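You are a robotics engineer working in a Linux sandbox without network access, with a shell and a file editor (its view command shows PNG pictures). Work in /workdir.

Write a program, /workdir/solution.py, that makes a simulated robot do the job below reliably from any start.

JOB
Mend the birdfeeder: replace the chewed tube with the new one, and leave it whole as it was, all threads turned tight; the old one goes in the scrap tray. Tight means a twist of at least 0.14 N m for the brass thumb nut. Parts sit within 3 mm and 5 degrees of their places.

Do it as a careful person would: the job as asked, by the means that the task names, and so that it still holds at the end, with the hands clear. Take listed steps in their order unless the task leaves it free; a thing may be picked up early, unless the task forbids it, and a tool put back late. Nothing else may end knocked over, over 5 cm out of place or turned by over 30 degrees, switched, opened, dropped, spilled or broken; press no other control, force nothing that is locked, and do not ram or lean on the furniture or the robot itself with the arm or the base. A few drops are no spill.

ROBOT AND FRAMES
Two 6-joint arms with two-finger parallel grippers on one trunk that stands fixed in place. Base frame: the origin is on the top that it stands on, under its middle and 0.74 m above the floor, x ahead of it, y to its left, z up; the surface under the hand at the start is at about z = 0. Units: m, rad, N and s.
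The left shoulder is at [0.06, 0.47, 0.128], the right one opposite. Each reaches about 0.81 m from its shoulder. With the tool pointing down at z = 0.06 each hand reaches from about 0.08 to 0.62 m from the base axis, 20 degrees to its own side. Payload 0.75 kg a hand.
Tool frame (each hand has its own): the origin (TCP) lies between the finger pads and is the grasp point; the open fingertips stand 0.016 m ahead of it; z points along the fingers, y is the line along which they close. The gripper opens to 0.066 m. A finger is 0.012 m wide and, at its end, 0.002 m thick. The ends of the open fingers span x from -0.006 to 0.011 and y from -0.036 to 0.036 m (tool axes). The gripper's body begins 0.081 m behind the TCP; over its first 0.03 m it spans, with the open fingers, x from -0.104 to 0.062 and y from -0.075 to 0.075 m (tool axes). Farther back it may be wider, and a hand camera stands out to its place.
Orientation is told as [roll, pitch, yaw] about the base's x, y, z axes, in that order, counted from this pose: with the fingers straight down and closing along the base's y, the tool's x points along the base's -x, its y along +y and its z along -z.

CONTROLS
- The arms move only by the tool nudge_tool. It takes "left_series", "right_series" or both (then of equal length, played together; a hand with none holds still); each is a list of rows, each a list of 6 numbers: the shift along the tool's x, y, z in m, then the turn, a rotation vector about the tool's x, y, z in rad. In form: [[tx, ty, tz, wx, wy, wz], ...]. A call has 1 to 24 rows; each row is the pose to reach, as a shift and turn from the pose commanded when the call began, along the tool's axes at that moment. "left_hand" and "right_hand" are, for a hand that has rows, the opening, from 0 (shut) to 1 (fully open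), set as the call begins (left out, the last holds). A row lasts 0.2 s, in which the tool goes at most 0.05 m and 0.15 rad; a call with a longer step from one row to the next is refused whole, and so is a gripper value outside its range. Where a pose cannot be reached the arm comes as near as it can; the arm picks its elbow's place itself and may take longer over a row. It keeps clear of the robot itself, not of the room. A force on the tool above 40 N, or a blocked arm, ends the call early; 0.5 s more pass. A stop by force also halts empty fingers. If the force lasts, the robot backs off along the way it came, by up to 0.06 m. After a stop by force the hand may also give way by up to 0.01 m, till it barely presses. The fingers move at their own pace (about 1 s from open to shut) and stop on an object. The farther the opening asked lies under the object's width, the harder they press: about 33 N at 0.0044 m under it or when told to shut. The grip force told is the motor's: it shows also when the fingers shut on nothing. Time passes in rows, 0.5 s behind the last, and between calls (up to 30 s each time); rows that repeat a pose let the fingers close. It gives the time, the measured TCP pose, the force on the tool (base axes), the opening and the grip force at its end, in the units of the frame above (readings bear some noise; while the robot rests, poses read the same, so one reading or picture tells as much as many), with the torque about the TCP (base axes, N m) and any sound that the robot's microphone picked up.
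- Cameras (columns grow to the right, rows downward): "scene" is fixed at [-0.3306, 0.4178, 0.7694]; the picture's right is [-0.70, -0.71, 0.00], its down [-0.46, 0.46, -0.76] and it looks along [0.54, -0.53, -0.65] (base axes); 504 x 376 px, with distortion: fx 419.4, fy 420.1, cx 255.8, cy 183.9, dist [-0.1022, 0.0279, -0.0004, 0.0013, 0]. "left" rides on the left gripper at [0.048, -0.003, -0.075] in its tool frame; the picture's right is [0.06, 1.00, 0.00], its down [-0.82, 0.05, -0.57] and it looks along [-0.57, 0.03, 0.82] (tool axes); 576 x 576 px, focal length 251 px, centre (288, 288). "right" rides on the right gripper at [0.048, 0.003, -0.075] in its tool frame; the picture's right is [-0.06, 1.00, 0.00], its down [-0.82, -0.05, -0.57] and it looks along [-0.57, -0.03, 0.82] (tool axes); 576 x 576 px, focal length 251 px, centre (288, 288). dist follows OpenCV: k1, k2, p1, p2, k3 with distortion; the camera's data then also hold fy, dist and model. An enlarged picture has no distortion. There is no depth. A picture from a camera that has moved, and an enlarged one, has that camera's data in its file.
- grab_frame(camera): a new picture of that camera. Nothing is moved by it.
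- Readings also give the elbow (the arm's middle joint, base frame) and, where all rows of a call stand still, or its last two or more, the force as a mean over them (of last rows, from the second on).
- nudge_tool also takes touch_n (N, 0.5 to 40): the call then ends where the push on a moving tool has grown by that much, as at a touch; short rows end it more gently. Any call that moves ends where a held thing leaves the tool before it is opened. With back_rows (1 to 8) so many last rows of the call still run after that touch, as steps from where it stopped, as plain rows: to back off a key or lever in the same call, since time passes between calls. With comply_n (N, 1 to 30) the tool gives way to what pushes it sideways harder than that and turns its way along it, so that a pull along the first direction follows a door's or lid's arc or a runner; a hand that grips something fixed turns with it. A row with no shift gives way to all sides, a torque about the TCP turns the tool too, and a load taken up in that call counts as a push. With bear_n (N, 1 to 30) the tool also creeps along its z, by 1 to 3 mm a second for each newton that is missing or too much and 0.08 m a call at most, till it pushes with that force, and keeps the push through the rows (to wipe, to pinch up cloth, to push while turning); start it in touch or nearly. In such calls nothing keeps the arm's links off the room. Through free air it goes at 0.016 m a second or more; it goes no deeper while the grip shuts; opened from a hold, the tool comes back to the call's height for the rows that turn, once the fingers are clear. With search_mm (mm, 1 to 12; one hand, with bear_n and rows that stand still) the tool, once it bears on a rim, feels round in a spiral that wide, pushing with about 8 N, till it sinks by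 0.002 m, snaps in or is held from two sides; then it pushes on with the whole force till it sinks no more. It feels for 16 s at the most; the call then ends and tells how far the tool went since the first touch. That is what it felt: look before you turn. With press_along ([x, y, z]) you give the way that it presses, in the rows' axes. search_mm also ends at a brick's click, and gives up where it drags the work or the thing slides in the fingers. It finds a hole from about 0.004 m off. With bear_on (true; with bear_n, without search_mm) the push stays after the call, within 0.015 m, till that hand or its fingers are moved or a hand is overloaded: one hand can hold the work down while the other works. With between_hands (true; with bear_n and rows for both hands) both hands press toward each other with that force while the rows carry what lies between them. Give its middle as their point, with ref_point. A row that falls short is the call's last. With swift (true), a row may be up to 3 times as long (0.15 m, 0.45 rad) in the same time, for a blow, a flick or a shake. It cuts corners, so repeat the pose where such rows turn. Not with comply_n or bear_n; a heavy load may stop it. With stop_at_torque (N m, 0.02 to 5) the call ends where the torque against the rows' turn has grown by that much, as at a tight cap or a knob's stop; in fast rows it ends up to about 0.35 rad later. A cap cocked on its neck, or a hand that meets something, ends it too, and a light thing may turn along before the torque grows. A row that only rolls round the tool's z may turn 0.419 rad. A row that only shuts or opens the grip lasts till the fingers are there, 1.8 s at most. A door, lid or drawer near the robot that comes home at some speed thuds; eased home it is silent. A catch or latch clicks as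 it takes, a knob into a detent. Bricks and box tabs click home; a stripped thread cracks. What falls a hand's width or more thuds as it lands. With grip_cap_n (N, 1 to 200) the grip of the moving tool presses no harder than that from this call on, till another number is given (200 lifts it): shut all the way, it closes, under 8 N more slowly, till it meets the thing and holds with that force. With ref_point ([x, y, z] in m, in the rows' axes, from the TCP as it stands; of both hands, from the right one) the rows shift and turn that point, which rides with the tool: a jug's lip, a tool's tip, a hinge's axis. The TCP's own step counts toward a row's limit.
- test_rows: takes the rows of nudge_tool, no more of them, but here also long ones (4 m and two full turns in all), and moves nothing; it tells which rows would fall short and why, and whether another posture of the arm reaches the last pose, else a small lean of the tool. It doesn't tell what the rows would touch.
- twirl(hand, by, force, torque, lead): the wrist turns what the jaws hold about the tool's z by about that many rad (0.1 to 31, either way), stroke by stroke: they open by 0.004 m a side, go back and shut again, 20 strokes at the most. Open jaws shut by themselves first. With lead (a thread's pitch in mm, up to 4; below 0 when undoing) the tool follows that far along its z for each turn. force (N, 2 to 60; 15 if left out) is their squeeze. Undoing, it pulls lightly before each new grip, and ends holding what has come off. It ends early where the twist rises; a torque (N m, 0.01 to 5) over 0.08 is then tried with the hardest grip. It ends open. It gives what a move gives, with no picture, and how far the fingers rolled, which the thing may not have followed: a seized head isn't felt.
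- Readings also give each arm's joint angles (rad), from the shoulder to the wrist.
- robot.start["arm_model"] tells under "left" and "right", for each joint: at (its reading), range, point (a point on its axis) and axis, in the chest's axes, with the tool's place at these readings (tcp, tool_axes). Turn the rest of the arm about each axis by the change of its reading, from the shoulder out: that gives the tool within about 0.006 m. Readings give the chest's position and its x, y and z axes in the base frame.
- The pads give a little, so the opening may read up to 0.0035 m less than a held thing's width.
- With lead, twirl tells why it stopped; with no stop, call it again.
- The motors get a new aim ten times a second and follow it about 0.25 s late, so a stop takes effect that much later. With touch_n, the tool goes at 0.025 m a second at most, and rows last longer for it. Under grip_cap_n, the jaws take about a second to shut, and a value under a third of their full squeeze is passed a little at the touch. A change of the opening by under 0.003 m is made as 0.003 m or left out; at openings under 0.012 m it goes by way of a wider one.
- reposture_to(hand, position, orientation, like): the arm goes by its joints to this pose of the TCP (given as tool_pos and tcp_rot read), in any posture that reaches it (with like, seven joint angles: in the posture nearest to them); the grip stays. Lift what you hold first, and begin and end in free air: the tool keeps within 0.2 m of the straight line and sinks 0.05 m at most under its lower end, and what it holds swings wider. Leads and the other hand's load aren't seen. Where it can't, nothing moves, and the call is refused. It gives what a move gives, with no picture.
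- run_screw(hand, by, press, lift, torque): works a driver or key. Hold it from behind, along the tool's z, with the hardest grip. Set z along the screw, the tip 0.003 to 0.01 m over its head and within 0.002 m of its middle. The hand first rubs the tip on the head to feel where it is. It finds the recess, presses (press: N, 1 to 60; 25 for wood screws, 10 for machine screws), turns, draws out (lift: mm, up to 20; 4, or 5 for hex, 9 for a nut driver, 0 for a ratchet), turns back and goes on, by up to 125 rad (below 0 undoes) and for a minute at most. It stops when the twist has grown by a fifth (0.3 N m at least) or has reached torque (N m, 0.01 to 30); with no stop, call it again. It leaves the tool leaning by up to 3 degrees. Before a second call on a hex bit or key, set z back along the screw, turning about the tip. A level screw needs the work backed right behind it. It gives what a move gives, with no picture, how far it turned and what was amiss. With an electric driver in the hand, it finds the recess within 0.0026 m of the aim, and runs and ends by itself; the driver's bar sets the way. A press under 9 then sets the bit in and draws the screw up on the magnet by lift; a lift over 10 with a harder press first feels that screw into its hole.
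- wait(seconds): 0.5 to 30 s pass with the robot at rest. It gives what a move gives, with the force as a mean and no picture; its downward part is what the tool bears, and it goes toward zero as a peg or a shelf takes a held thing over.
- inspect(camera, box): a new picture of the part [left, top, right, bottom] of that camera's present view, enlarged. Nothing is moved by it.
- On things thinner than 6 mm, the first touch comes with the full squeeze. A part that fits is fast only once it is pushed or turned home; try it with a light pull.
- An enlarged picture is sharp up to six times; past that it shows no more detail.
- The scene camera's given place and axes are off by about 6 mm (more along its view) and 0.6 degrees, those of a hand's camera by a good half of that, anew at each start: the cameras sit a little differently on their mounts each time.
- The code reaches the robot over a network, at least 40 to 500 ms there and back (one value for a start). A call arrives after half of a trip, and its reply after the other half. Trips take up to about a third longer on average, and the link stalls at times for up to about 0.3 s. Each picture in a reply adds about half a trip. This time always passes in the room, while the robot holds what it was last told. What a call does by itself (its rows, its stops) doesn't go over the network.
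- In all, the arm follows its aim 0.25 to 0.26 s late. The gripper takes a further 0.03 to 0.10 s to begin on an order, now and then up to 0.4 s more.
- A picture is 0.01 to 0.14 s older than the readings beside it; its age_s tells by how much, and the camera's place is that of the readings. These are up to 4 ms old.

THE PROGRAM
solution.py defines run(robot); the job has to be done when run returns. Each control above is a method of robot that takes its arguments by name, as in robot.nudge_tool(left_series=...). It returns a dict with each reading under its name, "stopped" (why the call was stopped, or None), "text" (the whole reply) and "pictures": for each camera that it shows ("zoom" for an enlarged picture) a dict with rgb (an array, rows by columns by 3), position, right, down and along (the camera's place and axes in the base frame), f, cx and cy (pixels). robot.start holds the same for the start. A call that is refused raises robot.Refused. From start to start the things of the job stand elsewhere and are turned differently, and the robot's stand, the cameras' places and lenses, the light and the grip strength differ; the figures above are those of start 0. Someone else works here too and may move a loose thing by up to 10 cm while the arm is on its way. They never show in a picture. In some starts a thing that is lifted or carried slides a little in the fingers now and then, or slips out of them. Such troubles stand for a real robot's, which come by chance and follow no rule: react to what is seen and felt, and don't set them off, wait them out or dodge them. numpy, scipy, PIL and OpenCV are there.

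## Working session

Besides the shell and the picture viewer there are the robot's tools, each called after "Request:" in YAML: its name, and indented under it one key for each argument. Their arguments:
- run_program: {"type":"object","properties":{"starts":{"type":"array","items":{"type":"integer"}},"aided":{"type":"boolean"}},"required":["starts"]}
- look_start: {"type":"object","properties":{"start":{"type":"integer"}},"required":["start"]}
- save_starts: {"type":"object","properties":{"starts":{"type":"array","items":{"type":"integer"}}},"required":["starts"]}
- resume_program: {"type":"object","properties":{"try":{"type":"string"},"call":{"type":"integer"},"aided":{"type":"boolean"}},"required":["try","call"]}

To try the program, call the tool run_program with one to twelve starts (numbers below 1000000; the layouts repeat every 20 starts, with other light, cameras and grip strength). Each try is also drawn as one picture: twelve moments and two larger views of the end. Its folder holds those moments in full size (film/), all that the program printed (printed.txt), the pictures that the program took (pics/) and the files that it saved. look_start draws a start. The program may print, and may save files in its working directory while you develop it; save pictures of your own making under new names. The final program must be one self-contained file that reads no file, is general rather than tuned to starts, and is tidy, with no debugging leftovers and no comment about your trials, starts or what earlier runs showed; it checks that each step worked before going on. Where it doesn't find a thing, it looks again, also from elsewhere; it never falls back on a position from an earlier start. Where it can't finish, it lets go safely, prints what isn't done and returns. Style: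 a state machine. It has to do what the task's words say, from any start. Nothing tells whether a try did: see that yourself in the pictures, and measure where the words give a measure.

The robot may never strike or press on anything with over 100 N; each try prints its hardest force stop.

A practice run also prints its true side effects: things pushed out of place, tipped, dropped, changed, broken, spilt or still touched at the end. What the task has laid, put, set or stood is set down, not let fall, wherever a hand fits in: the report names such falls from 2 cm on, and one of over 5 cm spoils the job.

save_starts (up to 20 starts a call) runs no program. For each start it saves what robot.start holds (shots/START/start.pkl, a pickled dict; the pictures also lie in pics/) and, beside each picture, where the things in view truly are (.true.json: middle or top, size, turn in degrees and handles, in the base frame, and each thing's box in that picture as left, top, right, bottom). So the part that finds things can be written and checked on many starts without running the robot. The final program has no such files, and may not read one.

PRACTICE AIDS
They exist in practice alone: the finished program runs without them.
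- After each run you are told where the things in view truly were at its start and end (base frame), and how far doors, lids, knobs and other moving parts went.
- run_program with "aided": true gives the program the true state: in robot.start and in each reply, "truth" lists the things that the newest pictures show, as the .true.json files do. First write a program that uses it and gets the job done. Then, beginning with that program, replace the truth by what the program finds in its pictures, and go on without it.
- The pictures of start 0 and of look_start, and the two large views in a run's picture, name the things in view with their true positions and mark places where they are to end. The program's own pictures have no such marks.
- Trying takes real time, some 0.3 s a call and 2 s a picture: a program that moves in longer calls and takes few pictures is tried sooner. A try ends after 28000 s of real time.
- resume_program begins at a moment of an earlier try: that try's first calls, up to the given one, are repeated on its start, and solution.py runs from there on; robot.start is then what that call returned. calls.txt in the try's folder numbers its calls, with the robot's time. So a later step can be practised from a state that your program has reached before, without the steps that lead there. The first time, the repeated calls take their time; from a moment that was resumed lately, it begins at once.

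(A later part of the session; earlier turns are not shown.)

```bash
cd /workdir/dev; cat src/40_world.py src/45_table.py
```

```text
# ---------------------------------------------------------------- what is where

HANDS = ("left", "right")


def spread(xy, z, tilt=0.0, yaw=0.0):
    """Standard deviations of a pose, from millimetres and degrees."""
    return np.array([xy * MM, xy * MM, z * MM, tilt * DEG, tilt * DEG, yaw * DEG])


ARM_ERRORS = {"joints": np.array([0.7, 0.7, 0.7, 2, 2, 2]) * DEG, "sag": np.array([0, 0.02, 0.02, 0.02, 0.03, 0]),
              "camera": spread(2.2, 4.5, 0.3, 0.3)}
ERRORS = {**{f"{hand} {what}": ARM_ERRORS[what] for hand in HANDS for what in ARM_ERRORS},
          "scene camera": spread(5, 9, 0.5, 0.5)}
BLOCKS = [*ERRORS, "tremor", *EDGES]


class World:
    """One Kalman filter over the things' poses and the errors of the arms and the cameras.

    Every picture is fitted with the things' edges, so the robot calibrates itself as it works.
    A thing's pose is kept relative to its holder: the table (None), another thing or a hand.
    """

    def __init__(self, start):
        self.chains = {hand: Chain(start["arm_model"][hand], start["chest position"]) for hand in HANDS}
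        self.joints = {hand: self.chains[hand].rest for hand in HANDS}
        self.gaps = {hand: start[f"{hand}_finger_gap"] for hand in HANDS}
        self.mounts = {hand: inv(self.chains[hand].tool) @ Picture.pose_in(start["pictures"][hand])
                       for hand in HANDS}
        self.block = {name: slice(6 * i, 6 * i + 6) for i, name in enumerate(BLOCKS)}
        self.x = np.zeros(6 * len(BLOCKS))
        self.cov = np.zeros((len(self.x),) * 2)
        self.random = np.random.default_rng(0)
        self.forget()

    def forget(self):
        self.holder, self.base, self.perches_known = {}, {}, set()
        for name in BLOCKS:
            self.reset(name, ERRORS.get(name, np.zeros(6)))

    def doubt(self, share):
        """Allow for what was learnt of the arms and cameras being partly wrong."""
        for name, deviations in ERRORS.items():
            self.loosen(name, share * deviations)

    def trial(self):
        """A copy in which to try out a guess."""
        trial = copy.copy(self)
        for name in ("x", "cov", "holder", "base", "perches_known"):
            setattr(trial, name, getattr(self, name).copy())
        return trial

    def adopt(self, trial):
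        vars(self).update(vars(trial))

    def reset(self, name, deviations):
        block = self.block[name]
        self.x[block] = self.cov[block, :] = self.cov[:, block] = 0
        self.cov[block, block] = np.diag(np.square(deviations))

    def put(self, thing, pose, deviations, holder=None):
        """Start a thing's estimate afresh."""
        self.holder[thing], self.base[thing] = holder, inv(self.pose(holder)) @ pose
        self.reset(thing, deviations)

    def held_by(self, holder):
        return [thing for thing in self.holder if self.holder[thing] == holder]

    def loosen(self, thing, deviations):
        """Allow for the thing having moved by that much."""
        block = self.block[thing]
        self.cov[block, block] += np.diag(np.square(deviations))

    def joint_error(self, hand, joints, x=None):
        x = self.x if x is None else x
        pose, points, axes = self.chains[hand].forward(joints)
        lever = np.cross(axes, pose[:3, 3] - points)[:, 2]
        return x[self.block[f"{hand} joints"]] - x[self.block[f"{hand} sag"]] * lever

    def pose(self, name, x=None, picture=None):
        """The true pose of a thing or a hand."""
        x = self.x if x is None else x
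        if name is None:
            return np.eye(4)
        if name not in HANDS:
            return self.pose(self.holder[name], x, picture) @ self.base[name] @ twist(x[self.block[name]])
        joints = (picture or self).joints[name]
        pose = self.chains[name].forward(joints + self.joint_error(name, joints, x))[0]
        return pose @ twist(x[self.block["tremor"]]) if picture and picture.camera == name else pose

    def camera(self, name, x=None, picture=None):
        x = self.x if x is None else x
        told = self.pose(name, x, picture) @ self.mounts[name] if name in HANDS else picture.told
        return told @ twist(x[self.block[f"{name} camera"]])

    def picture(self, camera, data):
        return Picture(camera, data, dict(self.joints), self.gaps.get(camera))

    def views(self, picture, things, x):
        """The things' poses in the camera's frame."""
        back = inv(self.camera(picture.camera, x, picture))
        return [back @ self.pose(thing, x, picture) for thing in things]

    def behind_fingers(self, picture, pixels, x):
        out = np.zeros(pixels.shape[:-1], bool)
        if picture.camera in HANDS:
            tool, = self.views(picture, [picture.camera], x)
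            corners = np.array([TIP_OUTER + 70 * FRONT_WAY, TIP_OUTER, TIP_FRONT, TIP_BACK,
                                TIP_BACK + 70 * BACK_WAY]) * MM + (0, picture.gap / 2, 0)
            for side in (1, -1):
                outline = picture.pixels(apply(tool, corners * (1, side, 1)))
                inward = side * unit(np.diff(outline, axis=0))[:, ::-1] * (1, -1)
                depth = ((pixels[..., None, :] - outline[:-1]) * inward).sum(-1).min(-1)
                out |= depth > -3 - 0.008 * picture.f
        return out

    def edges_of(self, thing, picture):
        """A tube's perches count only once it is known which way they point."""
        if thing in HANDS:
            return finger_edges(picture.gap)
        fallen = thing in LYING_EDGES and lying(self.pose(thing))
        return (LYING_EDGES if fallen else EDGES)[thing] + PERCHES * (thing in self.perches_known)

    def outline(self, picture, things, x, only=None):
        """The edges that should show, each with how its points move as its thing's view does."""
        others = {name: view for name, view in zip(self.holder, self.views(picture, self.holder, x))}
        edges = []
        for index, (thing, view) in enumerate(zip(things, self.views(picture, things, x))):
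            for shape, channel, sign in only or self.edges_of(thing, picture):
                points, tangents, outward = shape(inv(view)[:3, 3])
                seen = apply(view, points)
                pixels = picture.pixels(seen)
                keep = picture.shows(pixels) & (seen[:, 2] > 0.02)
                if thing not in HANDS:
                    keep &= ~self.behind_fingers(picture, pixels, x)
                    for other, pose in others.items():
                        back = inv(pose)
                        margin = -0.6 * MM if other == thing else 0.6 * MM
                        keep &= ~hidden(apply(back, seen), back[:3, 3], SOLIDS[other], margin)
                if keep.sum() < 3:
                    continue
                along = picture.pixels(apply(view, points + 1e-4 * tangents)) - pixels
                away = picture.pixels(apply(view, points + 1e-4 * outward)) - pixels
                normals = unit(along[:, ::-1] * (1, -1))
                normals *= np.sign((normals * away).sum(1))[:, None]
                slant = -(normals * seen[:, :2]).sum(1) / seen[:, 2]
                push = picture.f / seen[:, 2:] * np.c_[normals, slant]
                edges.append({"thing": index, "channel": channel, "sign": sign, "pixels": pixels[keep],
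                              "normals": normals[keep], "rates": np.c_[push, np.cross(seen, push)][keep],
                              "scale": ROUGHNESS.get(thing, 1) * MM * picture.f / seen[keep, 2],
                              "seen": seen[keep]})
        return edges

    def view_rates(self, picture, things, x):
        """How each thing's pose in the camera's frame changes with the state."""
        backs = [inv(view) for view in self.views(picture, things, x)]
        names = {picture.camera, "tremor"}
        for name in things:
            while name is not None:
                names.add(name)
                name = self.holder.get(name)
        rates = np.zeros((len(things), 6, len(x)))
        for i in range(len(x)):
            if BLOCKS[i // 6].split()[0] in names and self.cov[i, i] > 0:
                for k, view in enumerate(self.views(picture, things, x + 1e-6 * np.eye(len(x))[i])):
                    change = view @ backs[k] / 1e-6
                    rates[k, :, i] = *change[:3, 3], change[2, 1], change[0, 2], change[1, 0]
        return rates

    def likeliest(self, rates, places, clearness, noise, count=120):
        """A particle search for the state, of unit prior, that best explains the steps found."""
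        _, sizes, ways = np.linalg.svd(rates / noise[:, None], full_matrices=False)
        ways = ways[:max(1, (sizes > 1).sum())]
        means = np.zeros((count, len(ways)))
        covs = np.tile(np.eye(len(ways)), (count, 1, 1))
        weights, each = np.ones(count), np.arange(count)
        for i in self.random.permutation(len(rates))[:240]:
            row = ways @ rates[i]
            pull = covs @ row
            variance = pull @ row + noise[i] ** 2
            misses = places[i] - (means @ row)[:, None]
            odds = clearness[i] * np.exp(-0.5 * misses ** 2 / variance[:, None]) / np.sqrt(variance)[:, None]
            odds = np.cumsum(np.c_[odds, np.full(count, 0.04 / noise[i])], 1)
            choice = (odds < self.random.random(count)[:, None] * odds[:, -1:]).sum(1)
            gain = pull * ((choice < misses.shape[1]) / variance)[:, None]
            means += gain * misses[each, np.minimum(choice, misses.shape[1] - 1)][:, None]
            covs -= gain[:, :, None] * pull[:, None, :]
            weights *= np.sqrt(odds[:, -1])
            weights /= weights.sum()
            if (weights ** 2).sum() > 4 / count:
                drawn = self.random.choice(count, count, p=weights)
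                means, covs, weights = means[drawn], covs[drawn], np.ones(count)
        return means[weights.argmax()] @ ways

    def match(self, picture, things):
        """Fit the things' edges: the new state, its covariance and the share found of each thing."""
        self.reset("tremor", spread(0.3, 0.35, 0.08, 0.08))
        values, vectors = np.linalg.eigh(self.cov)
        root = (vectors * np.sqrt(np.maximum(values, 0)))[:, values > 1e-14]
        state, size = np.zeros(root.shape[1]), root.shape[1]
        for stage, doubt in enumerate((1, 0.3, 0, 0)):
            x = self.x + root @ state
            edges = self.outline(picture, things, x)
            if not edges:
                return self.x, self.cov, dict.fromkeys(things, 0.0)
            if stage < 3:
                moves = self.view_rates(picture, things, x) @ root
            for edge in edges:
                edge["rates"] = edge["rates"] @ moves[edge["thing"]]
                reach = int(min(4 + 0.4 * edge["scale"].max() + 3 * doubt * norm(edge["rates"], axis=1).max(), 90))
                edge["places"], edge["clearness"] = picture.steps(
                    edge["pixels"], edge["normals"], edge["channel"], edge["sign"], reach)
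            rates, places, clearness, scale = (np.concatenate([edge[key] for edge in edges])
                                               for key in ("rates", "places", "clearness", "scale"))
            noise = np.hypot(0.7, 0.2 * scale)
            if doubt:
                state = state + doubt * self.likeliest(
                    doubt * rates, places, clearness, np.hypot(noise, 0.06 * doubt * norm(rates, axis=1)))
                continue
            # Each edge may also seem shifted outward as a whole, by blur and shading.
            member = np.repeat(np.arange(len(edges)), [len(edge["scale"]) for edge in edges])
            rates = np.c_[rates, np.eye(len(edges))[member] * np.hypot(0.25, 0.08 * scale)[:, None]]
            prior, step = np.r_[state, np.zeros(len(edges))], np.zeros(rates.shape[1])
            for _ in range(6):
                misses = (places - (rates @ step)[:, None]) / noise[:, None]
                merit = np.sqrt(clearness) * np.maximum(1 - (misses / 3) ** 2, 0) ** 2
                weight = merit.max(1) / noise ** 2
                chosen = places[np.arange(len(places)), merit.argmax(1)]
                sure = np.eye(len(step)) + rates.T @ (rates * weight[:, None])
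                step = np.linalg.solve(sure, rates.T @ (weight * chosen) - prior)
            state = state + step[:size]
        owner = np.array([edge["thing"] for edge in edges])[member]
        found = merit.max(1) > 0.3
        shares = {thing: found[owner == k].sum() / max(16, (owner == k).sum()) for k, thing in enumerate(things)}
        DEBUG.matched(picture, edges, chosen, found, shares)
        return self.x + root @ state, root @ inv(sure)[:size, :size] @ root.T, shares

    def see(self, picture, things, least=0.45):
        """Update from a picture. Gives the things that were really there."""
        things = list(things)
        while things:
            x, cov, shares = self.match(picture, things)
            worst = min(things, key=shares.get)
            if shares[worst] >= least:
                self.x, self.cov = x, cov
                break
            things.remove(worst)
        return things

    def glimpse(self, picture, thing, pose):
        """Update from the thing showing in the picture about where it would at that pose."""
        expected = middle_of(thing, self.views(picture, [thing], self.x)[0])
        ray = unit(middle_of(thing, inv(self.camera(picture.camera, picture=picture)) @ pose))
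        moves, = self.view_rates(picture, [thing], self.x)
        rates = np.cross(ray, moves[:3].T + np.cross(moves[3:].T, expected)).T
        gain = self.cov @ rates.T @ inv(rates @ self.cov @ rates.T + (1.5 * SEARCH_PITCH[thing]) ** 2 * np.eye(3))
        self.x, self.cov = self.x - gain @ np.cross(ray, expected), self.cov - gain @ rates @ self.cov

    def find_perches(self, pictures, thing):
        """Turn a tube's estimate about its axis to where its perches show."""
        pose, block = self.pose(thing), self.block[thing]
        spins = [upright((0, 0), yaw=yaw) for yaw in np.arange(-90, 90, 2) * DEG]
        scores = sum(self.scan(picture, [thing], [pose @ spin for spin in spins], np.zeros((1, 3)), 2 * MM, PERCHES)
                     for picture in pictures)
        DEBUG.note("   perches", np.round(scores[::3, 0] * 100))
        spin, change = spins[scores.argmax()], np.eye(len(self.x))
        change[block, block] = np.kron(np.eye(2), spin[:3, :3].T)
        self.base[thing], self.x, self.cov = self.base[thing] @ spin, change @ self.x, change @ self.cov @ change.T
        self.loosen(thing, spread(0, 0, 0, 5))
        self.perches_known.add(thing)

    def scan(self, picture, things, poses, shifts, reach, only=None):
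        """How well edges and colour agree with the first thing at each of the poses, shifted by each of the shifts."""
        thing, eye = things[0], self.camera(picture.camera, picture=picture)
        shifts = (shifts @ eye[:3, :3])[:, None]
        *bounds, heights = COLOURS.get(thing, ((-9, -9), (9, 9), (0,)))
        coloured = picture.coloured(*bounds)
        trial, scores = self.trial(), np.zeros((len(poses), len(shifts)))
        for score, pose in zip(scores, poses):
            middle = middle_of(thing, inv(eye) @ pose)
            if middle[2] < 0.03 or not picture.shows(picture.pixels(middle), -20):
                continue
            spots = apply(inv(eye) @ pose, np.outer(heights, UP) * MM)
            tint = picture.sample(coloured, picture.pixels(spots + shifts)).mean(1)
            likely = tint > 0.35
            if not likely.any():
                continue
            trial.put(thing, pose, np.zeros(6))
            trial.perches_known, count = set(TUBES) if lying(pose) else set(), 0
            for edge in trial.outline(picture, things, trial.x, only):
                across = np.maximum(reach * picture.f / edge["seen"][:, 2], 1.3)[:, None]
                score[likely] += picture.contrast(picture.pixels(edge["seen"] + shifts[likely]), edge["normals"],
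                                                  edge["channel"], edge["sign"], across).sum(1)
                count += len(across)
            score *= tint / (max(count, 50) + 10)
        return scores

    def candidates(self, picture, thing, poses, pitch, half):
        """Each of the poses, shifted on a grid to where it fits best, with its score. The best come first."""
        shifts = grid(pitch, half)
        scores = self.scan(picture, [thing] + self.held_by(thing), poses, shifts, 0.65 * pitch)
        return [(scores[i].max(), frame(shifts[scores[i].argmax()]) @ poses[i]) for i in np.argsort(-scores.max(1))]


class Table:
    """A map of the table's top: how far it was seen bare all round each of its cells."""

    PITCH = 0.01

    def __init__(self, world, pictures):
        self.cells = grid(self.PITCH, 0.8)
        sheet = self.cells.reshape(int(np.sqrt(len(self.cells))), -1, 3)
        patches = [cv2.medianBlur(np.uint8(self.bare_in(world, picture, sheet)), 3) for picture in pictures]
        # Narrow patches do not count: they may be plain parts of a thing that has the table's colour.
        bare = np.max([cv2.morphologyEx(patch, cv2.MORPH_OPEN, np.ones((5, 5))) for patch in patches], 0)
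        self.room = self.PITCH * cv2.distanceTransform(bare, cv2.DIST_L2, 5).ravel()

    @staticmethod
    def bare_in(world, picture, cells):
        """The cells that look smooth and have the colour that prevails in front of the robot."""
        seen = apply(inv(world.camera(picture.camera, picture=picture)), cells)
        pixels = picture.pixels(seen)
        colours = cv2.GaussianBlur(picture.channels["any"], (0, 0), 1.2)
        grain = cv2.morphologyEx(colours, cv2.MORPH_GRADIENT, np.ones((3, 3))).max(2)
        smooth = (picture.shows(pixels) & (seen[..., 2] > 0.05) & (picture.sample(grain, pixels) < 0.042)
                  & ~world.behind_fingers(picture, pixels, world.x))
        in_front = smooth & (abs(cells[..., 0] - 0.17) < 0.15) & (abs(cells[..., 1]) < 0.55)
        if not in_front.any():
            return in_front
        colours = picture.sample(colours, pixels)
        colours -= np.median(colours[in_front], 0)
        shade = colours.mean(2)
        return smooth & (norm(colours - shade[..., None], axis=2) < 0.05) & (shade > -0.35) & (shade < 0.2)
```

```bash
cd /workdir/dev; cat src/50_robot.py src/55_scout.py src/57_plan.py
```

```text
# ---------------------------------------------------------------- the robot

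class Trouble(Exception):
    """A step did not work. The message tells what is wrong."""


class Missing(Trouble):
    """A thing is not where it was."""

    def __init__(self, thing):
        super().__init__(f"the {NAMES[thing]} is not where it was")
        self.thing = thing


class Rig:
    """The robot's calls, with the readings and the pictures fed to the world."""

    def __init__(self, robot):
        self.robot, self.readings = robot, dict(robot.start)
        self.world = World(robot.start)
        self.whole = {camera: self.world.picture(camera, data) for camera, data in robot.start["pictures"].items()}
        self.arms = {hand: Arm(self, hand) for hand in HANDS}

    def call(self, control, **arguments):
        reply = getattr(self.robot, control)(**arguments)
        self.readings.update(reply)
        for hand in HANDS:
            if f"{hand}_tool_pos" in reply:
                chain = self.world.chains[hand]
                tool = frame(reply[f"{hand}_tool_pos"], hand_axes(*reply[f"{hand}_tcp_rot"][::-1]))
                self.world.joints[hand] = chain.inverse(tool, np.array(reply[f"{hand}_joint angles"])[chain.live])
                self.world.gaps[hand] = reply[f"{hand}_finger_gap"]
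        DEBUG.called(self, control, arguments, reply)
        return reply

    def picture(self, camera, centre=None, radius=0.0):
        """A new picture: the whole view, or the part that shows the given ball."""
        if centre is None:
            return self.world.picture(camera, self.call("grab_frame", camera=camera)["pictures"][camera])
        whole = self.whole[camera]
        eye = self.world.camera(camera, picture=None if camera in HANDS else whole)
        ball = centre + radius * unit(np.mgrid[-1:2, -1:2, -1:2].reshape(3, -1).T)
        pixels = np.clip(whole.pixels(apply(inv(eye), ball)), 0, whole.size)
        half = np.minimum(max(np.ptp(pixels, axis=0).max(), whole.size.max() / 5), whole.size) / 2
        middle = np.clip((pixels.min(0) + pixels.max(0)) / 2, half, whole.size - half)
        box = [int(round(value)) for value in (*(middle - half), *(middle + half))]
        return self.world.picture(camera, self.call("inspect", camera=camera, box=box)["pictures"]["zoom"])


class Arm:
    """Moves one hand to true poses, through the arm's errors and the play that friction gives it."""

    def __init__(self, rig, hand):
        self.rig, self.world, self.hand = rig, rig.world, hand
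        self.chain = self.world.chains[hand]
        self.side = np.sign(self.chain.shoulder[1])
        self.aim = self.at_ease()

    @property
    def joints(self):
        return self.world.joints[self.hand]

    @property
    def pose(self):
        return self.world.pose(self.hand)

    @property
    def gap(self):
        return self.world.gaps[self.hand]

    @property
    def rolled(self):
        return self.joints[5] * np.sign(self.chain.axes[5] @ self.chain.tool[:3, 2])

    def facing(self, position):
        """The hand's yaw at that place with the wrist unturned."""
        return heading(position[:2] - self.chain.shoulder[:2])

    def over(self, position, roll=0.0, tilt=0.0):
        """The pose at that place with the fingers tilted away from the shoulder and the wrist rolled."""
        return frame(position, hand_axes(self.facing(position), -tilt) @ turn(UP * roll))

    def wrist(self, pose):
        return apply(pose, (0, 0, -0.2)) - self.chain.shoulder

    def play_limits(self, joints):
        """Where each joint rests, from its aim, after it has turned up and after it has turned down."""
        stretch = norm(self.wrist(self.chain.forward(joints)[0])[:2]) - 0.35
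        return (1e-3 * np.array([-3, -0.7 + 25 * stretch, 1.5, -1.8, -4.5, -3.5]),
                1e-3 * np.array([1.1, 32 + 103 * stretch, 17, 2, 3, 3.2]))

    def at_ease(self, joints=None):
        """The motors' aim with which the joints rest at these readings and friction bears nothing."""
        joints = self.joints if joints is None else joints
        up, down = self.play_limits(joints)
        return joints - up - (down - up) * (0.5, 0.58, 0.55, 0.5, 0.5, 0.5)

    def joints_for(self, pose, near=None):
        """The readings at which the hand truly has this pose, or None if it is out of reach."""
        joints = self.chain.inverse(pose, self.joints if near is None else near)
        if norm(untwist(inv(pose) @ self.chain.forward(joints)[0])) > 5e-3:
            return None
        return joints - self.world.joint_error(self.hand, joints)

    def posture(self, pose):
        """The joint angles, with the forearm untwisted, that come closest to the pose."""
        plain = self.chain.rest * (1, 1, 1, 0, 1, 0)
        plain[0] += self.chain.axes[0, 2] * (self.facing(pose[:3, 3]) - self.facing(self.chain.tool[:3, 3]))
        return self.chain.inverse(pose, plain)

    def reaches(self, pose):
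        """Whether the hand can take the pose with some travel to spare in every joint."""
        joints = self.posture(pose)
        return (norm(untwist(inv(pose) @ self.chain.forward(joints)[0])) < 1e-3
                and abs(self.chain.limits - joints[:, None]).min() > 0.08)

    def path(self, *goals, step=0.03):
        """The joint readings along straight lines through the goals."""
        path, pose = [self.joints], self.pose
        for goal in goals:
            way = untwist(inv(pose) @ goal)
            count = int(max(norm(way[:3]) / step, norm(way[3:]) / 0.125)) + 1
            for i in range(count):
                path.append(self.joints_for(between(pose, goal, (i + 1) / count), path[-1]))
                if path[-1] is None:
                    raise Trouble(f"the {self.hand} hand cannot reach its goal")
            pose = goal
        return path[1:]

    def move(self, *goals, step=0.03, **options):
        self.follow(self.path(*goals, step=step), **options)

    def travel(self, goal, height, **options):
        """Rise to that height, cross over with the wrist turning the way it can, and sink to the goal."""
        first, last = (raised(pose, max(height - pose[2, 3], 0)) for pose in (self.pose, goal))
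        postures = np.linspace(self.chain.inverse(first, self.joints), self.posture(last), 5)
        crossing = [frame(position, self.chain.forward(joints)[0][:3, :3])
                    for position, joints in zip(np.linspace(first[:3, 3], last[:3, 3], 5), postures)]
        self.move(first, *crossing[1:-1], last, goal, **options)

    def visit(self, goal, height):
        """Travel to the goal with open fingers, unless the hand is about there."""
        way = untwist(inv(self.pose) @ goal)
        if norm(way[:3]) > 0.015 or norm(way[3:]) > 0.04:
            self.travel(goal, height, gap=WIDE_OPEN)

    def follow(self, path, gap=None, bear=False, **options):
        """Pass through these joint readings, taking up the play wherever a joint starts or turns round.

        The aim ends in the middle of the play, where the arm does not creep, unless it is to bear on.
        """
        reached, marks = self.joints, [self.aim]
        play = reached - self.aim
        for joints in path:
            going = abs(joints - reached) > 7e-4
            play = np.where(going, np.where(joints > reached, *self.play_limits(joints)), play)
            reached = np.where(going, joints, reached)
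            marks.append(reached - play)
        if not bear:
            marks += marks[-1:] * min(len(path), 2) + [self.at_ease(reached)]
        aims = [self.chain.forward(marks[0])[0]]
        for mark in marks[1:]:
            last, aim = aims[-1], self.chain.forward(mark)[0]
            way = untwist(inv(last) @ aim)
            count = int(max(norm(way[:3]) / 0.048, norm(way[3:]) / 0.145)) + 1
            aims += [between(last, aim, (i + 1) / count) for i in range(count)]
        while len(aims) > 1:
            count = len(aims) - 1 if len(aims) <= 25 else min(24, len(aims) - 9)
            stopped = self.rows([untwist(inv(aims[0]) @ aim) for aim in aims[1:count + 1]], gap, **options)
            if stopped:
                raise Trouble(f"the {self.hand} hand was stopped: {stopped}")
            aims = aims[count:]
        if not bear:
            if abs(self.joints - reached).max() > 0.12:
                self.aim = self.at_ease()
                raise Trouble(f"the {self.hand} hand fell short of its goal")
            self.aim += 0.4 * (self.at_ease() - self.aim)

    def ease(self):
        """Stop bearing on."""
        self.follow([])

    def run_up(self, joints):
        """Readings that have the hand straight above and, if possible, differ from these in every joint."""
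        pose, points, axes = self.chain.forward(joints)
        sideways = np.cross(axes, pose[:3, 3] - points)[:, :2].T
        change = np.array([0, -0.03, -0.03, -0.033, 0, 0.03])
        change[[0, 4]] = np.clip(np.linalg.pinv(sideways[:, [0, 4]]) @ -sideways @ change, (0.012, 0.022), 0.09)
        if norm(sideways @ change) > 0.005:
            return self.chain.inverse(raised(pose, 0.02), joints)
        return joints + change

    def settle(self, goal, tolerance, point=(0, 0, 0), tries=5):
        """Come down on the goal until that point of the tool's frame rests at its place.

        Joints that hardly turn stick and jump, so every joint is given a run-up. Tells whether it moved.
        """
        for attempt in range(tries):
            miss = apply(self.pose, point) - apply(goal, point)
            DEBUG.note("   miss", miss * 1e3)
            if norm(miss * (1, 1, 0.6)) < tolerance * 1.12 ** attempt and norm(untwist(inv(goal) @ self.pose)) < 0.04:
                return attempt > 0
            joints = self.path(goal)[-1]
            self.follow(list(np.linspace(self.run_up(joints), joints, 8)))
        return True

    def feel_down(self):
        """Sink in small steps till something bears the hand."""
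        while self.pose[2, 3] > 0.025:
            height = self.pose[2, 3]
            self.move(raised(self.pose, -0.008), step=0.004, bear=True)
            if height - self.pose[2, 3] < 0.003:
                break
        self.ease()

    def rows(self, rows, gap=None, **options):
        """Play rows as they are."""
        if gap is not None:
            options[f"{self.hand}_hand"] = min(gap / WIDE_OPEN, 1.0)
        options[f"{self.hand}_series"] = np.round(rows, 6).tolist()
        reply = self.rig.call("nudge_tool", **options)
        stopped = "out of reach" if "out of reach" in reply["text"] else reply["stopped"]
        start = self.chain.forward(self.aim)[0]
        for row in rows:
            self.aim = self.chain.inverse(start @ twist(row), self.aim)
        if stopped:
            self.aim = self.at_ease()
        return stopped

    def roll(self, angle, step=0.4, **options):
        """Turn about the fingers' direction; a positive angle screws down."""
        count = int(abs(angle) / step) + 1
        return self.rows([[0, 0, 0, 0, 0, angle * (i + 1) / count] for i in range(count)], **options)

    def grip(self, gap, force=200):
        """Set the fingers, wait for them and give the opening they came to."""
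        self.rows(np.zeros((2, 6)), gap, grip_cap_n=force)
        return self.gap


# ---------------------------------------------------------------- finding things

CAMERAS = HANDS + ("scene",)
CRUISE = 0.24
TILE = 0.06
LEAST_SCORE = {"dish": 0.5, "roof": 0.35, "nut": 0.25, "old": 0.28, "new": 0.28, "tray": 0.55}

# Where the left hand goes to look round. The right hand mirrors it.
LOOKOUTS = np.array([[0.12, 0.27, 0.3], [0.27, 0.42, 0.31], [0.25, 0.2, 0.31], [0.03, 0.28, 0.3], [0.22, 0.58, 0.31]])

# The turn that swaps a tube's two bands, after which it looks almost the same.
END_FOR_END = frame(UP * 0.134, turn((np.pi, 0, 0)))


def attitudes(thing):
    """The ways in which a thing may stand."""
    return [upright((0, 0), yaw=yaw * DEG) for yaw in (range(-40, 50, 10) if thing == "tray" else [0])]


def fallen_attitudes(thing, step, rolls=(0,)):
    """The ways in which a thing may lie."""
    return [upright((0, 0), yaw=yaw * DEG) @ tipped(thing, 90 * DEG) @ upright((0, 0), yaw=roll * DEG)
            for yaw in range(0, 360, step) for roll in rolls if thing in LYING_EDGES]


def leeway(thing, pose):
    """How far from a sighting a thing may be. A part may rest on another thing's rim."""
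    if thing not in PARTS:
        return spread(40, 0.2) if thing == "dish" else spread(40, 1, 0, 6)
    height, tilt = (2, 3) if thing == "nut" else (7, 7)
    if lying(pose):
        return np.array([40 * MM, height * MM, 40 * MM, tilt * DEG, 8 * DEG, 0])
    return spread(40, height, tilt)


class Scout:
    """Takes the pictures that keep the world up to date."""

    def __init__(self, rig):
        self.rig, self.world = rig, rig.world

    def look(self, camera, things, least=0.45):
        """Enlarge the first of the things and fit them all. Gives those that were seen."""
        return self.world.see(self.close_up(camera, things[0], self.world.pose(things[0])), things, least)

    def close_up(self, camera, thing, pose):
        radius, height = SIZES[thing]
        return self.rig.picture(camera, middle_of(thing, pose), np.hypot(radius, height / 2) + 0.02)

    def go_to(self, lookout, arms=None):
        for arm in arms or self.rig.arms.values():
            arm.visit(arm.over(lookout * (1, arm.side, 1)), lookout[2])

    def align(self, picture, thing):
        """Correct a camera that may be far off, by a thing whose place is about known."""
        poses = [frame(tile) @ self.world.pose(thing) for tile in grid(TILE, 0.13)]
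        score, pose = self.world.candidates(picture, thing, poses, SEARCH_PITCH[thing], 0.52 * TILE)[0]
        DEBUG.sighted(thing, [(score, pose, picture)])
        if score > LEAST_SCORE[thing]:
            self.world.glimpse(picture, thing, pose)
            self.look(picture.camera, [thing] + self.world.held_by(thing))

    def sightings(self, pictures, thing, resting, pitch):
        """The likeliest places of the thing in these pictures, best first: (pose, picture)."""
        tiles = [tile for tile in grid(TILE, 0.7) if -0.15 < tile[0] < 0.55]
        poses = [frame(tile) @ attitude for tile in tiles for attitude in resting]
        if thing in PARTS:
            poses.append(raised(self.world.pose("dish"), PARTS[thing].seat))
        last = self.world.pose(thing if thing in self.world.holder else "dish")[:2, 3]
        found = []
        for picture in pictures:
            places = []
            for score, pose in self.world.candidates(picture, thing, poses, pitch, 0.52 * TILE):
                place = middle_of(thing, pose)
                if score > LEAST_SCORE[thing] and all(norm(place - other) > 0.04 for other in places):
                    places.append(place)
                    found.append((score - 0.4 * max(norm(place[:2] - last), 0.3), pose, picture))
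        found.sort(key=lambda sighting: -sighting[0])
        DEBUG.sighted(thing, found)
        return [sighting[1:] for sighting in found]

    def examine(self, thing, pose, camera):
        """Enlarge a sighting and try all attitudes. Gives the better sighting, or None."""
        picture, (radius, _) = self.close_up(camera, thing, pose), SIZES[thing]
        resting = attitudes(thing) + fallen_attitudes(thing, 6, (-22, 0, 22) if thing in TUBES else (0,))
        poses = [pose] + [upright(middle_of(thing, pose)) @ attitude for attitude in resting]
        pitch = min(SEARCH_PITCH[thing], radius / 8)
        score, pose = self.world.candidates(picture, thing, poses, pitch, radius / 3 + 0.02)[0]
        DEBUG.sighted(thing, [(score, pose, picture)])
        return (pose, picture) if score > LEAST_SCORE[thing] else None

    def overlook(self, thing, pose):
        """Examine a sighting from above. The second view also tells a part from a picture of one."""
        place = middle_of(thing, pose)[:2] + self.world.random.normal(0, 0.02, 2)
        arm = min(self.rig.arms.values(), key=lambda arm: norm(arm.chain.shoulder[:2] - place))
        before, way = arm.pose, place - arm.chain.shoulder[:2]
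        spots = arm.chain.shoulder[:2] + np.outer(np.linspace(0.18, 0.4, 23), unit(way))
        spot = min(spots[norm(spots, axis=1) > 0.18], key=lambda spot: norm(spot - place))
        arm.visit(arm.over(np.r_[spot, 0.3]), 0.3)
        sighting = self.examine(thing, pose, arm.hand)
        arm.visit(before, 0.3)
        return sighting

    def accept(self, thing, pose, picture):
        """Fit the thing's edges at a sighting, and believe it if they are there."""
        fits = {}
        for guess in [pose] + [pose @ END_FOR_END] * (thing in TUBES and lying(pose)):
            trial = self.world.trial()
            trial.put(thing, guess, leeway(thing, guess))
            trial.perches_known.discard(thing)
            trial.glimpse(picture, thing, guess)
            trial.x, trial.cov, shares = trial.match(picture, [thing] + trial.held_by(thing))
            fits[shares[thing]] = trial
        if max(fits) < 0.55:
            return False
        self.world.adopt(fits[max(fits)])
        if thing in TUBES:
            self.world.find_perches([picture], thing)
        return True

    def find(self, thing):
        """Search the whole table, from one lookout after the other, for the thing standing and then lying."""
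        pitch = SEARCH_PITCH[thing]
        searches = [(attitudes(thing), pitch)]
        if thing in LYING_EDGES:
            searches.append((fallen_attitudes(thing, 15), pitch * (1 + (thing in TUBES))))
        for lookout in LOOKOUTS:
            self.go_to(lookout)
            pictures = [self.rig.picture(camera) for camera in CAMERAS]
            for search in searches:
                for pose, picture in self.sightings(pictures, thing, *search)[:4]:
                    sighting = self.examine(thing, pose, picture.camera)
                    if sighting and thing in PARTS:
                        sighting = self.overlook(thing, sighting[0])
                    if sighting and self.accept(thing, *sighting):
                        return
        raise Trouble(f"the {NAMES[thing]} cannot be found")


# ---------------------------------------------------------------- choosing grasps and places

OVER_THE_ROD = 0.187
WRIST_REACH = 0.582
HAND_BODY = np.array([[-0.11, -0.075, -0.2], [0.065, 0.075, -0.072]])
FINGER_FACES = np.array([[0, 0, 1], [0, 0, -1], [1, 0, 0.2], [-1, 0, 0.37], [0, 1, 0.42], [0, -1, 0.42]])


def rings(radius, heights):
    """Points on a cylinder."""
    angles, heights = np.meshgrid(np.arange(0, 360, 7.5) * DEG, heights)
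    return np.dstack([radius * np.cos(angles), radius * np.sin(angles), heights]).reshape(-1, 3)


def aloft(thing, hand):
    """The hand's pose straight above, with the part high enough to pass over the rod."""
    part = PARTS[thing]
    return raised(hand, max(OVER_THE_ROD + part.height - apply(hand, part.pinch)[2], 0))


def rolled_by(pose):
    """How far a lying part's x has rolled out of the level."""
    return np.arctan2(pose[2, 0], pose[2, 1])


def grasps_of(thing, pose):
    """The poses, in a part's frame, in which a hand may hold it. The fingers close level."""
    part, spins, tilts = PARTS[thing], YAWS, range(0, 30 if thing == "nut" else 50, 10)
    if lying(pose):
        spins = [upright((0, 0), yaw=side * np.pi / 2 - rolled_by(pose)) for side in (1, -1)]
        tilts = range(-130, 135, 5)
    return [frame(UP * part.height) @ spin @ frame(axes=hand_axes(0, -tilt * DEG)) @ inv(frame(part.pinch))
            for tilt in tilts for spin in spins]


class Planner:
    """Chooses grasps and parking places that leave the hand room."""

    def __init__(self, world, table):
        self.world, self.table = world, table
        self.clutter = table.cells[(table.room == 0) & (self.clearance(table.cells) > 0)]
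        self.mishaps = []

    def clearance(self, cells, carried=None):
        """How far each cell is from the things that stand on the table."""
        return np.min([norm((cells - middle_of(thing, self.world.pose(thing)))[:, :2], axis=1) - SIZES[thing][0]
                       for thing in self.world.held_by(None) if thing != carried], 0)

    def obstacles(self, carried):
        """Points of the robot's trunk and shoulders, the dish and its rod, the tray and the other parts."""
        world, corner = self.world, np.array([0.09, 0.085, 0.04])
        points = [rings(0.04, np.arange(0, 0.5, 0.03)),
                  apply(world.pose("dish"), np.r_[rings(0.077, [0.022]), np.outer(np.arange(0.02, 0.18, 0.01), UP)]),
                  apply(world.pose("tray"), np.clip(rings(0.125, [0.04]), -corner, corner))]
        points += [rings(0.095, (-0.1, -0.03, 0.04)) + chain.shoulder for chain in world.chains.values()]
        points += [apply(world.pose(thing), rings(radius, np.linspace(low, high, 5)) * MM)
                   for thing in world.holder if thing != carried for low, high, _, radius in SOLIDS[thing]]
        return np.concatenate(points)

    def ranked(self, arm, thing, poses, roll=0.0):
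        """The poses that the hand can take and rise from, the least awkward first: (effort, index)."""
        obstacles, efforts = self.obstacles(thing), {}
        clutter = self.clutter[norm(self.clutter[:, :2] - poses[0][:2, 3], axis=1) < 0.2] + UP * 0.145
        corners = np.stack(np.meshgrid(*HAND_BODY.T), -1).reshape(-1, 3)
        fingers = np.r_[0.016, 0.072, 0.012, 0.009, [PARTS[thing].opening / 2 + 0.009] * 2]
        for i, pose in enumerate(poses):
            if max(norm(arm.wrist(pose)), norm(arm.wrist(aloft(thing, pose)))) > WRIST_REACH:
                continue
            local = apply(inv(pose), np.r_[obstacles, clutter])
            apart = np.maximum(HAND_BODY[0] - local, local - HAND_BODY[1]).max(1)
            room = min(apart[:len(obstacles)].min(), apply(pose, corners)[:, 2].min())
            if room > 0:
                beside = local[:len(obstacles)][abs(local[:len(obstacles), 1]) > PARTS[thing].width / 3]
                finger_room = (beside @ FINGER_FACES.T - fingers).max(1).min()
                efforts[i] = (norm(untwist(inv(arm.over(pose[:3, 3], roll)) @ pose)[3:]) + 4 * (np.pi - lean(pose))
                              + 200 * max(0.025 - room, 0) + 400 * max(0.004 - finger_room, 0)
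                              + np.clip(0.03 - apart[len(obstacles):], 0, 0.04).sum()
                              + 1.5 * sum(norm((pose - mishap) * (1, 1, 1, 15)) < 0.8 for mishap in self.mishaps))
        for i in sorted(efforts, key=efforts.get):
            if arm.reaches(poses[i]) and arm.reaches(aloft(thing, poses[i])):
                yield efforts[i], i

    def grasp(self, arm, thing, goals):
        """The easiest grasp of the part with which it can also be brought to one of the goals, or None."""
        pose = self.world.pose(thing)
        grasps, least, choice = grasps_of(thing, pose), np.inf, None
        for taking, i in self.ranked(arm, thing, [pose @ grasp for grasp in grasps]):
            if taking >= least:
                break
            effort = taking + self.placing(arm, thing, grasps[i], goals)[0]
            if effort < least:
                least, choice = effort, grasps[i]
        DEBUG.note("   grasp", arm.hand, float(least), choice is not None and untwist(pose @ choice @ inv(arm.over(pose[:3, 3])))[3:] / DEG)
        return choice

    def placing(self, arm, thing, grasp, goals, roll=0.0):
        """The effort for the easiest of the goals for a part held so, and that goal or None."""
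        for effort, i in self.ranked(arm, thing, [goal @ grasp for goal in goals], roll):
            return effort, goals[i]
        return np.inf, None

    def parking(self, arm, thing):
        """A bare place within the arm's easy reach. The nut leaves one for the roof."""
        cells, room = self.table.cells, self.table.room
        outward = (cells - arm.chain.shoulder) * (1, 1, 0)
        stretch = norm(outward, axis=1)
        margin = np.min([room - 0.055, 2.5 * (self.clearance(cells, thing) - 0.08)]
                        + [norm(cells[:, :2] - mishap[:2, 3], axis=1) - 0.05 for mishap in self.mishaps], 0)
        usable = (abs(stretch - 0.31) < 0.11) & (cells[:, 0] > 0.12) & (abs(cells[:, 1]) < 0.57) & (margin > -0.02)
        if not usable.any():
            raise Trouble(f"there is no room for the {NAMES[thing]}")
        cells, hands = cells[usable], (cells + 0.03 * unit(outward))[usable]
        margin = np.minimum(margin[usable], KDTree(self.clutter).query(hands)[0] / 2)
        merit = np.minimum(margin, 0.08) - 0.01 * abs(cells[:, 1]) - 0.3 * abs(stretch[usable] - 0.24)
        if thing == "nut" and self.world.holder["old"] == "dish":
            merit = np.minimum(merit, np.minimum(merit, 2.5 * (norm(cells[:, None] - cells, axis=2) - 0.1)).max(1))
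        return cells[merit.argmax()]
```

```bash
cd /workdir/dev; cat dbg.py e0.py e11.py smoke.py n.sh s.sh g3.py res.py
```

```text
import pickle
np.set_printoptions(precision=4, suppress=True, linewidth=220)
_NAMES={'new':'new tube','old':'chewed tube','roof':'feeder roof','nut':'brass thumb nut','dish':'feeder dish','tray':'scrap tray'}
class _Debug:
    def __init__(s): s.ims=[]; s.tags=[]; s.save=False; s.n=0; s.verbose=False; s.tag=''; s.truth={}; s.calls=0; s.lines=[]; s.log=[]; s.t=0
    def note(s,*a):
        s.lines.append(' '.join(str(np.round(x,1)) if isinstance(x,np.ndarray) else f'{x:.3f}' if isinstance(x,float) else str(x) for x in a))
        if s.save: open('notes.txt','a').write(s.lines[-1]+'\n')
        elif s.verbose: print(s.lines[-1])
    def say(s,*a):
        s.note(*a)
        if not s.verbose: print(s.lines[-1])
    def begin(s,robot):
        s.save=True
        for t in robot.start.get('truth') or []: s.truth[t['name']]=t
    def state(s,job,state):
        s.tag=f'{state.name} {job.thing}'; w=job.world; e=''
        if job.thing in w.holder:
            P=w.pose(job.thing); e=f"est {np.round(apply(P,UP*SIZES[job.thing][1]/2)*1e3,1)} y{heading(P[:,0])/DEG:.0f} t{lean(P)/DEG:.1f} dish {np.round(w.pose('dish')[:2,3]*1e3,1)} {s.true(job.thing)} {s.true('dish')}"
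        s.note('==',s.tag,f'>{job.target} c{s.calls} t{s.t:.0f}',e)
        pickle.dump(dict(call=s.calls,state=state.name,world={k:v for k,v in vars(w).items() if k!='chains'},room=job.planner and job.planner.table.room.astype(np.float16),clutter=job.planner and job.planner.clutter.astype(np.float16),
            job={k:(v.hand if isinstance(v,Arm) else v) for k,v in vars(job).items() if k not in('rig','world','scout','planner','overviews')}),open('states.pkl','ab'))
    def trouble(s,e):
        import traceback
        s.note('TROUBLE',e)
        if not isinstance(e,Trouble): print(traceback.format_exc()[-600:]); raise SystemExit
    def true(s,n):
        t=s.truth.get(_NAMES[n])
        return f"{n}:{[round(v*1e3) for v in t['centre']]} y{t.get('yaw')} t{t.get('tilt')}" if t else n+':?'
    def called(s,rig,control,arguments,reply):
        s.calls+=1; s.t=reply.get('time_s',s.t)
        for t in reply.get('truth') or []: s.truth[t['name']]=t
        if 'camera' in arguments:
            pic=dict(list(reply['pictures'].values())[0]); pic['jpg']=cv2.imencode('.jpg',pic.pop('rgb'),[1,97,cv2.IMWRITE_JPEG_SAMPLING_FACTOR,cv2.IMWRITE_JPEG_SAMPLING_FACTOR_444])[1]
            w=rig.world
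            if s.save: pickle.dump(dict(call=s.calls,tag=s.tag,cam=arguments['camera'],pic=pic,truth=reply.get('truth'),world={k:v for k,v in vars(w).items() if k!='chains'}),open('log.pkl','ab'))
            s.note(f'#{s.calls}',control,arguments)
            return
        for h in HANDS:
            if arguments.get('hand')==h or h+'_series' in arguments:
                s.note(f'#{s.calls} t{s.t}',control,h,{k:(len(v) if 'series' in k else round(v,3) if isinstance(v,float) else v) for k,v in arguments.items()},'p',rig.world.pose(h)[:3,3]*1e3,'roll',float(rig.world.joints[h][5]),'F',reply[h+'_force'],'T',reply[h+'_ft_torque'],'gap',f"{reply[h+'_finger_gap']*1e3:.1f}",reply[h+'_gripper_force'],'STOP '+str(reply['stopped']) if reply['stopped'] else '')
        extra=[l for l in reply['text'].split('\n') if not l.startswith(('left_','right_','left joints allow','right joints allow','time_s','chest'))]
        if extra: s.note('      text:',' | '.join(extra)[:600])
    def sighted(s,thing,found):
        for score,pose,picture in found[:5]: s.note('   sighting',thing,picture.camera,float(score),middle_of(thing,pose)*1e3,f'lean {lean(pose)/DEG:.0f} to {heading(pose[:,2])/DEG:.0f}')
    def matched(s,picture,edges,chosen,found,shares):
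        im=np.clip(255*(picture.rgb/255)**.8,0,255).astype(np.uint8).copy()
        px=np.concatenate([e['pixels'] for e in edges])
        for p,f in zip(px,found): cv2.circle(im,(int(round(p[0]*8)),int(round(p[1]*8))),12,(0,255,255) if f else (255,0,255),-1,cv2.LINE_AA,3)
        tag=f"{s.n} #{s.calls} {s.tag} "+' '.join(f'{k}:{v:.2f}' for k,v in shares.items())
        s.note('   match',picture.camera,tag)
        if s.save:
            cv2.putText(im,tag,(4,16),0,.6,(255,255,0)); cv2.imwrite(f'fit{s.n:03d}.jpg',im[...,::-1])
        else: s.ims.append(im); s.tags.append(tag)
        s.n+=1
DEBUG=_Debug()


def run(robot):
    DEBUG.begin(robot); job=Job(robot); w=job.world; rig=job.rig
    rnd=np.random.default_rng(int(robot.start['pictures']['scene']['rgb'].sum())%100000)
    todo=[k for k,p in ((('nut',None),.35),(('roof',None),.3),(('old','tray'),.5),(('new','dish'),.45),(('roof','dish'),.3),(('nut','dish'),.35)) if rnd.random()<p][:2] or [('nut','dish')]
    moved=[('nut','roof')[int(rnd.random()<.4)]]*(rnd.random()<.6)
    carry0,release0,parking0=Job.carry,Job.release,Planner.parking; shift={}
    def parking(s,arm,t):
        p=parking0(s,arm,t)
        if t in moved:
            if t not in shift:
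                c=s.table.cells; d=norm(c-p,axis=1); ok=(d>.06)&(d<.1)&(s.table.room>SIZES[t][0]+.005)&(s.clearance(c,t)>SIZES[t][0]+.01)&(norm(c[:,:2]-arm.chain.shoulder[:2],axis=1)>.165)
                shift[t]=c[ok][rnd.integers(ok.sum())]-p if ok.any() else np.zeros(3)
            p=p+shift[t]
        return p
    def release(s):
        r=release0(s); t=s.thing
        if t in moved and s.target is None:
            moved.remove(t); w.base[t]=frame(-shift[t])@w.base[t]; DEBUG.say('MOVED',DEBUG.true(t))
        return r
    def carry(s):
        a,t=job.arm,job.thing
        if (t,job.target) not in todo: return carry0(s)
        todo.remove((t,job.target))
        _,goal=job.planner.placing(a,t,inv(w.pose(t))@a.pose,job.goals()); job.goal=inv(w.pose(job.target))@goal
        over=aloft(t,job.hand_goal(0)); sh=rnd.uniform(0,.8); p0=a.pose
        a.move(between(p0,over,sh))
        try: a.move(frame(unit(over[:3,3]-p0[:3,3])*.04)@a.pose,gap=WIDE_OPEN,step=.015)
        except Trouble: pass
        rig.call('wait',seconds=4); rig.picture('scene'); rig.picture(a.hand)
        DEBUG.say(f'DROP {job.target} {sh:.2f}',DEBUG.true(t))
        raise Trouble('left the tool')
    Job.carry,Job.release,Planner.parking=carry,release,parking
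    job.run()
# runs solution.py against a dummy robot up to its first call
import runpy,pickle,os,tempfile
os.chdir(tempfile.mkdtemp())
class Stop(BaseException): pass
class R:
    start=pickle.load(open('/workdir/shots/0/start.pkl','rb'))
    class Refused(Exception): pass
    def __getattr__(s,k): raise Stop(k)
try: runpy.run_path('/workdir/solution.py')['run'](R())
except Stop as e: print('ok up to',e)
#!/bin/bash
# n.sh run from to [width]
sed "s/nudge_tool //; s/'left_series'/n/; s/'right_series'/n/; s/'grip_cap_n': 200, //; s/'\(left\|right\)_hand'/g/; s/, /,/g; s/  */ /g; s/'//g" /workdir/runs/${1/_/_start}/notes.txt | awk -v a=$2 -v b=$3 '/^#[0-9]/{n=substr($1,2)+0} n>=a&&n<=b' | cut -c1-${4:-140}
#!/bin/bash
# s.sh run from to : states and troubles only
./n.sh $1 $2 $3 400 | grep "^==\|TROUBLE\|short\|seat\|final\|grasp \|DROP\|MOVED$4" | sed 's/ dish \[[^]]*\]//; s/ dish:.*//; s/(the readings.*//; s/; the commanded.*//' | cut -c1-130
from core import *
import glob
from sl import states
ims=[];tags=[]
for d in sorted(glob.glob('/workdir/runs/01[346]_*')):
    n=int(d.split('start')[1]); S=[s for s in states(d) if s['state']=='CHOOSE']
    if not S: continue
    w=World(start(n%20)); T=truth(n%20); o=f'{n:2d}'
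    for l in list(log(d.split('/')[-1].replace('start','')).values())[:14]:
        for t in l['truth'] or []: T[t['name']]=t
    LL=[l for l in log(d.split('/')[-1].replace('start','')).values() if l['tag'].startswith('SURVEY') and l['pic']['f']<(440 if l['cam']=='scene' else 275) and np.hypot(l['pic']['cx']-288,l['pic']['cy']-288)<(1e3 if l['cam']=='scene' else 1)][:6]; log.cache_clear()
    class R: world=w
    s=S[0]; vars(w).update(s['world']); a=Arm(R,s['job']['fitter']); b=Arm(R,s['job']['scrapper'])
    t=Table(w,[Picture(l['cam'],l['pic'],l['world']['joints'],.066) for l in LL]); o+=f' {len(LL)}'; P=Planner(w,t)
    pts=[np.array([[9,9,9.]])]
    for k,x in T.items():
        if 'carton' in k or 'leaf' in k:
            u=np.mgrid[-1:1:21j,-1:1:11j,-1:1:11j].reshape(3,-1).T
            if 'leaf' in k: u[:,1]*=(1-u[:,2])/2
            pts.append(apply(upright(x['centre'],x['centre'][2],x['yaw']*DEG),u*np.array(x['size'])/2))
    pts=np.concatenate(pts)
    def clear(p):
        l=apply(inv(p),pts); return np.maximum(HAND_BODY[0]-l,l-HAND_BODY[1]).max(1).min()*100
    room=t.room.reshape(161,161); im=cv2.applyColorMap(np.clip(room*1800,0,255).astype(np.uint8),cv2.COLORMAP_VIRIDIS)[...,::-1].copy(); im[room==0]=(90,0,0)
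    im=cv2.resize(im[::-1,::-1],None,fx=4,fy=4,interpolation=cv2.INTER_NEAREST); px=lambda p:(int(322-p[1]*400),int(322-p[0]*400))
    for p in pts[pts[:,2]<.01]: cv2.circle(im,px(p),1,(255,255,255),-1)
    for th,arm in (('nut',a),('roof',a),('old',b),('new',a)):
        t0=time.time()
        place=P.parking(arm,th) if th in('nut','roof') else apply(w.pose(PLACES[th]),UP*.005)
        goals=[frame(place)@y for y in YAWS] if th!='new' else [upright(place,.006,y) for y in(np.pi/2,-np.pi/2)]
        h=P.grasp(arm,th,goals); e,g=P.placing(arm,th,h,goals)
        for H in (w.pose(th)@h,g@h):
            cv2.polylines(im,[np.array([px(p) for p in apply(H,[[-.11,-.075,-.08],[-.11,.075,-.08],[.065,.075,-.08],[.065,-.075,-.08]])])],True,(255,128,255) if th in TUBES else (255,255,0)) if H[2,3]<.13 else 0
        H=g@h if th in('nut','roof') else w.pose(th)@h
        if th!='old': o+=f" | {th} "+(f"{np.round(place[:2]*100).astype(int)} " if th in('nut','roof') else '')+f"t{180-lean(H)/DEG:.0f} r{arm.posture(H)[5]/DEG:.0f} c{min(clear(H),99):.0f}"
        if th=='roof': o+=f" path{min(norm(pts[pts[:,2]>.18][:,None,:2]-np.linspace(w.pose(th)[:2,3],place[:2],30),axis=2).min()*100-6.5,99):.0f}"
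        cv2.circle(im,px(place),int(SIZES[th][0]*400),(255,0,0),1); w.put(th,g,spread(0,0),None if th in('nut','roof') else PLACES[th])
    print(o); ims.append(im[70:390,20:340] if a.side>0 else im[70:390,304:624]); tags.append(str(n))
mont(ims[:24],'/workdir/pics/m.png',6,270,tags[:24])
# res.py 016_23 STATE nth script : build solution.py for a resume at that state
import sys,base64,zlib,subprocess
from core import *
from sl import states
run,state,nth,script=sys.argv[1:5]
s=[s for s in states('/workdir/runs/'+run.replace('_','_start')) if s['state']==state][int(nth)]
n=int(run.split('_')[1])
import os
st=start(n if os.path.exists(f'/workdir/shots/{n}') else n%20); st.pop('text',None)
for p in st['pictures'].values(): p['rgb']=np.zeros_like(p['rgb'])
blob=base64.b64encode(zlib.compress(pickle.dumps((st,s))))
open('_res.py','w').write(f'''
import base64,zlib
_ST,_S=pickle.loads(zlib.decompress(base64.b64decode({blob!r})))
def resumed(robot):
    DEBUG.begin(robot)
    class R:
        start=_ST
        def __getattr__(s,k): return getattr(robot,k)
    job=Job(R()); vars(job.world).update(_S['world']); job.rig.call('wait',seconds=.5)
    for a in job.rig.arms.values(): a.aim=a.at_ease()
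    for k,v in _S['job'].items(): setattr(job,k,job.rig.arms.get(v) if k in('arm','fitter','scrapper') else v)
    t=Table.__new__(Table); t.cells=grid(t.PITCH,.8); t.room=_S['room'].astype(float); job.planner=Planner(job.world,t)
    if 'clutter' in _S: job.planner.clutter=_S['clutter'].astype(float)
    return job
'''+open(script).read())
subprocess.run(['./mk.sh','_res.py']); print('resume at call',s['call'])
```

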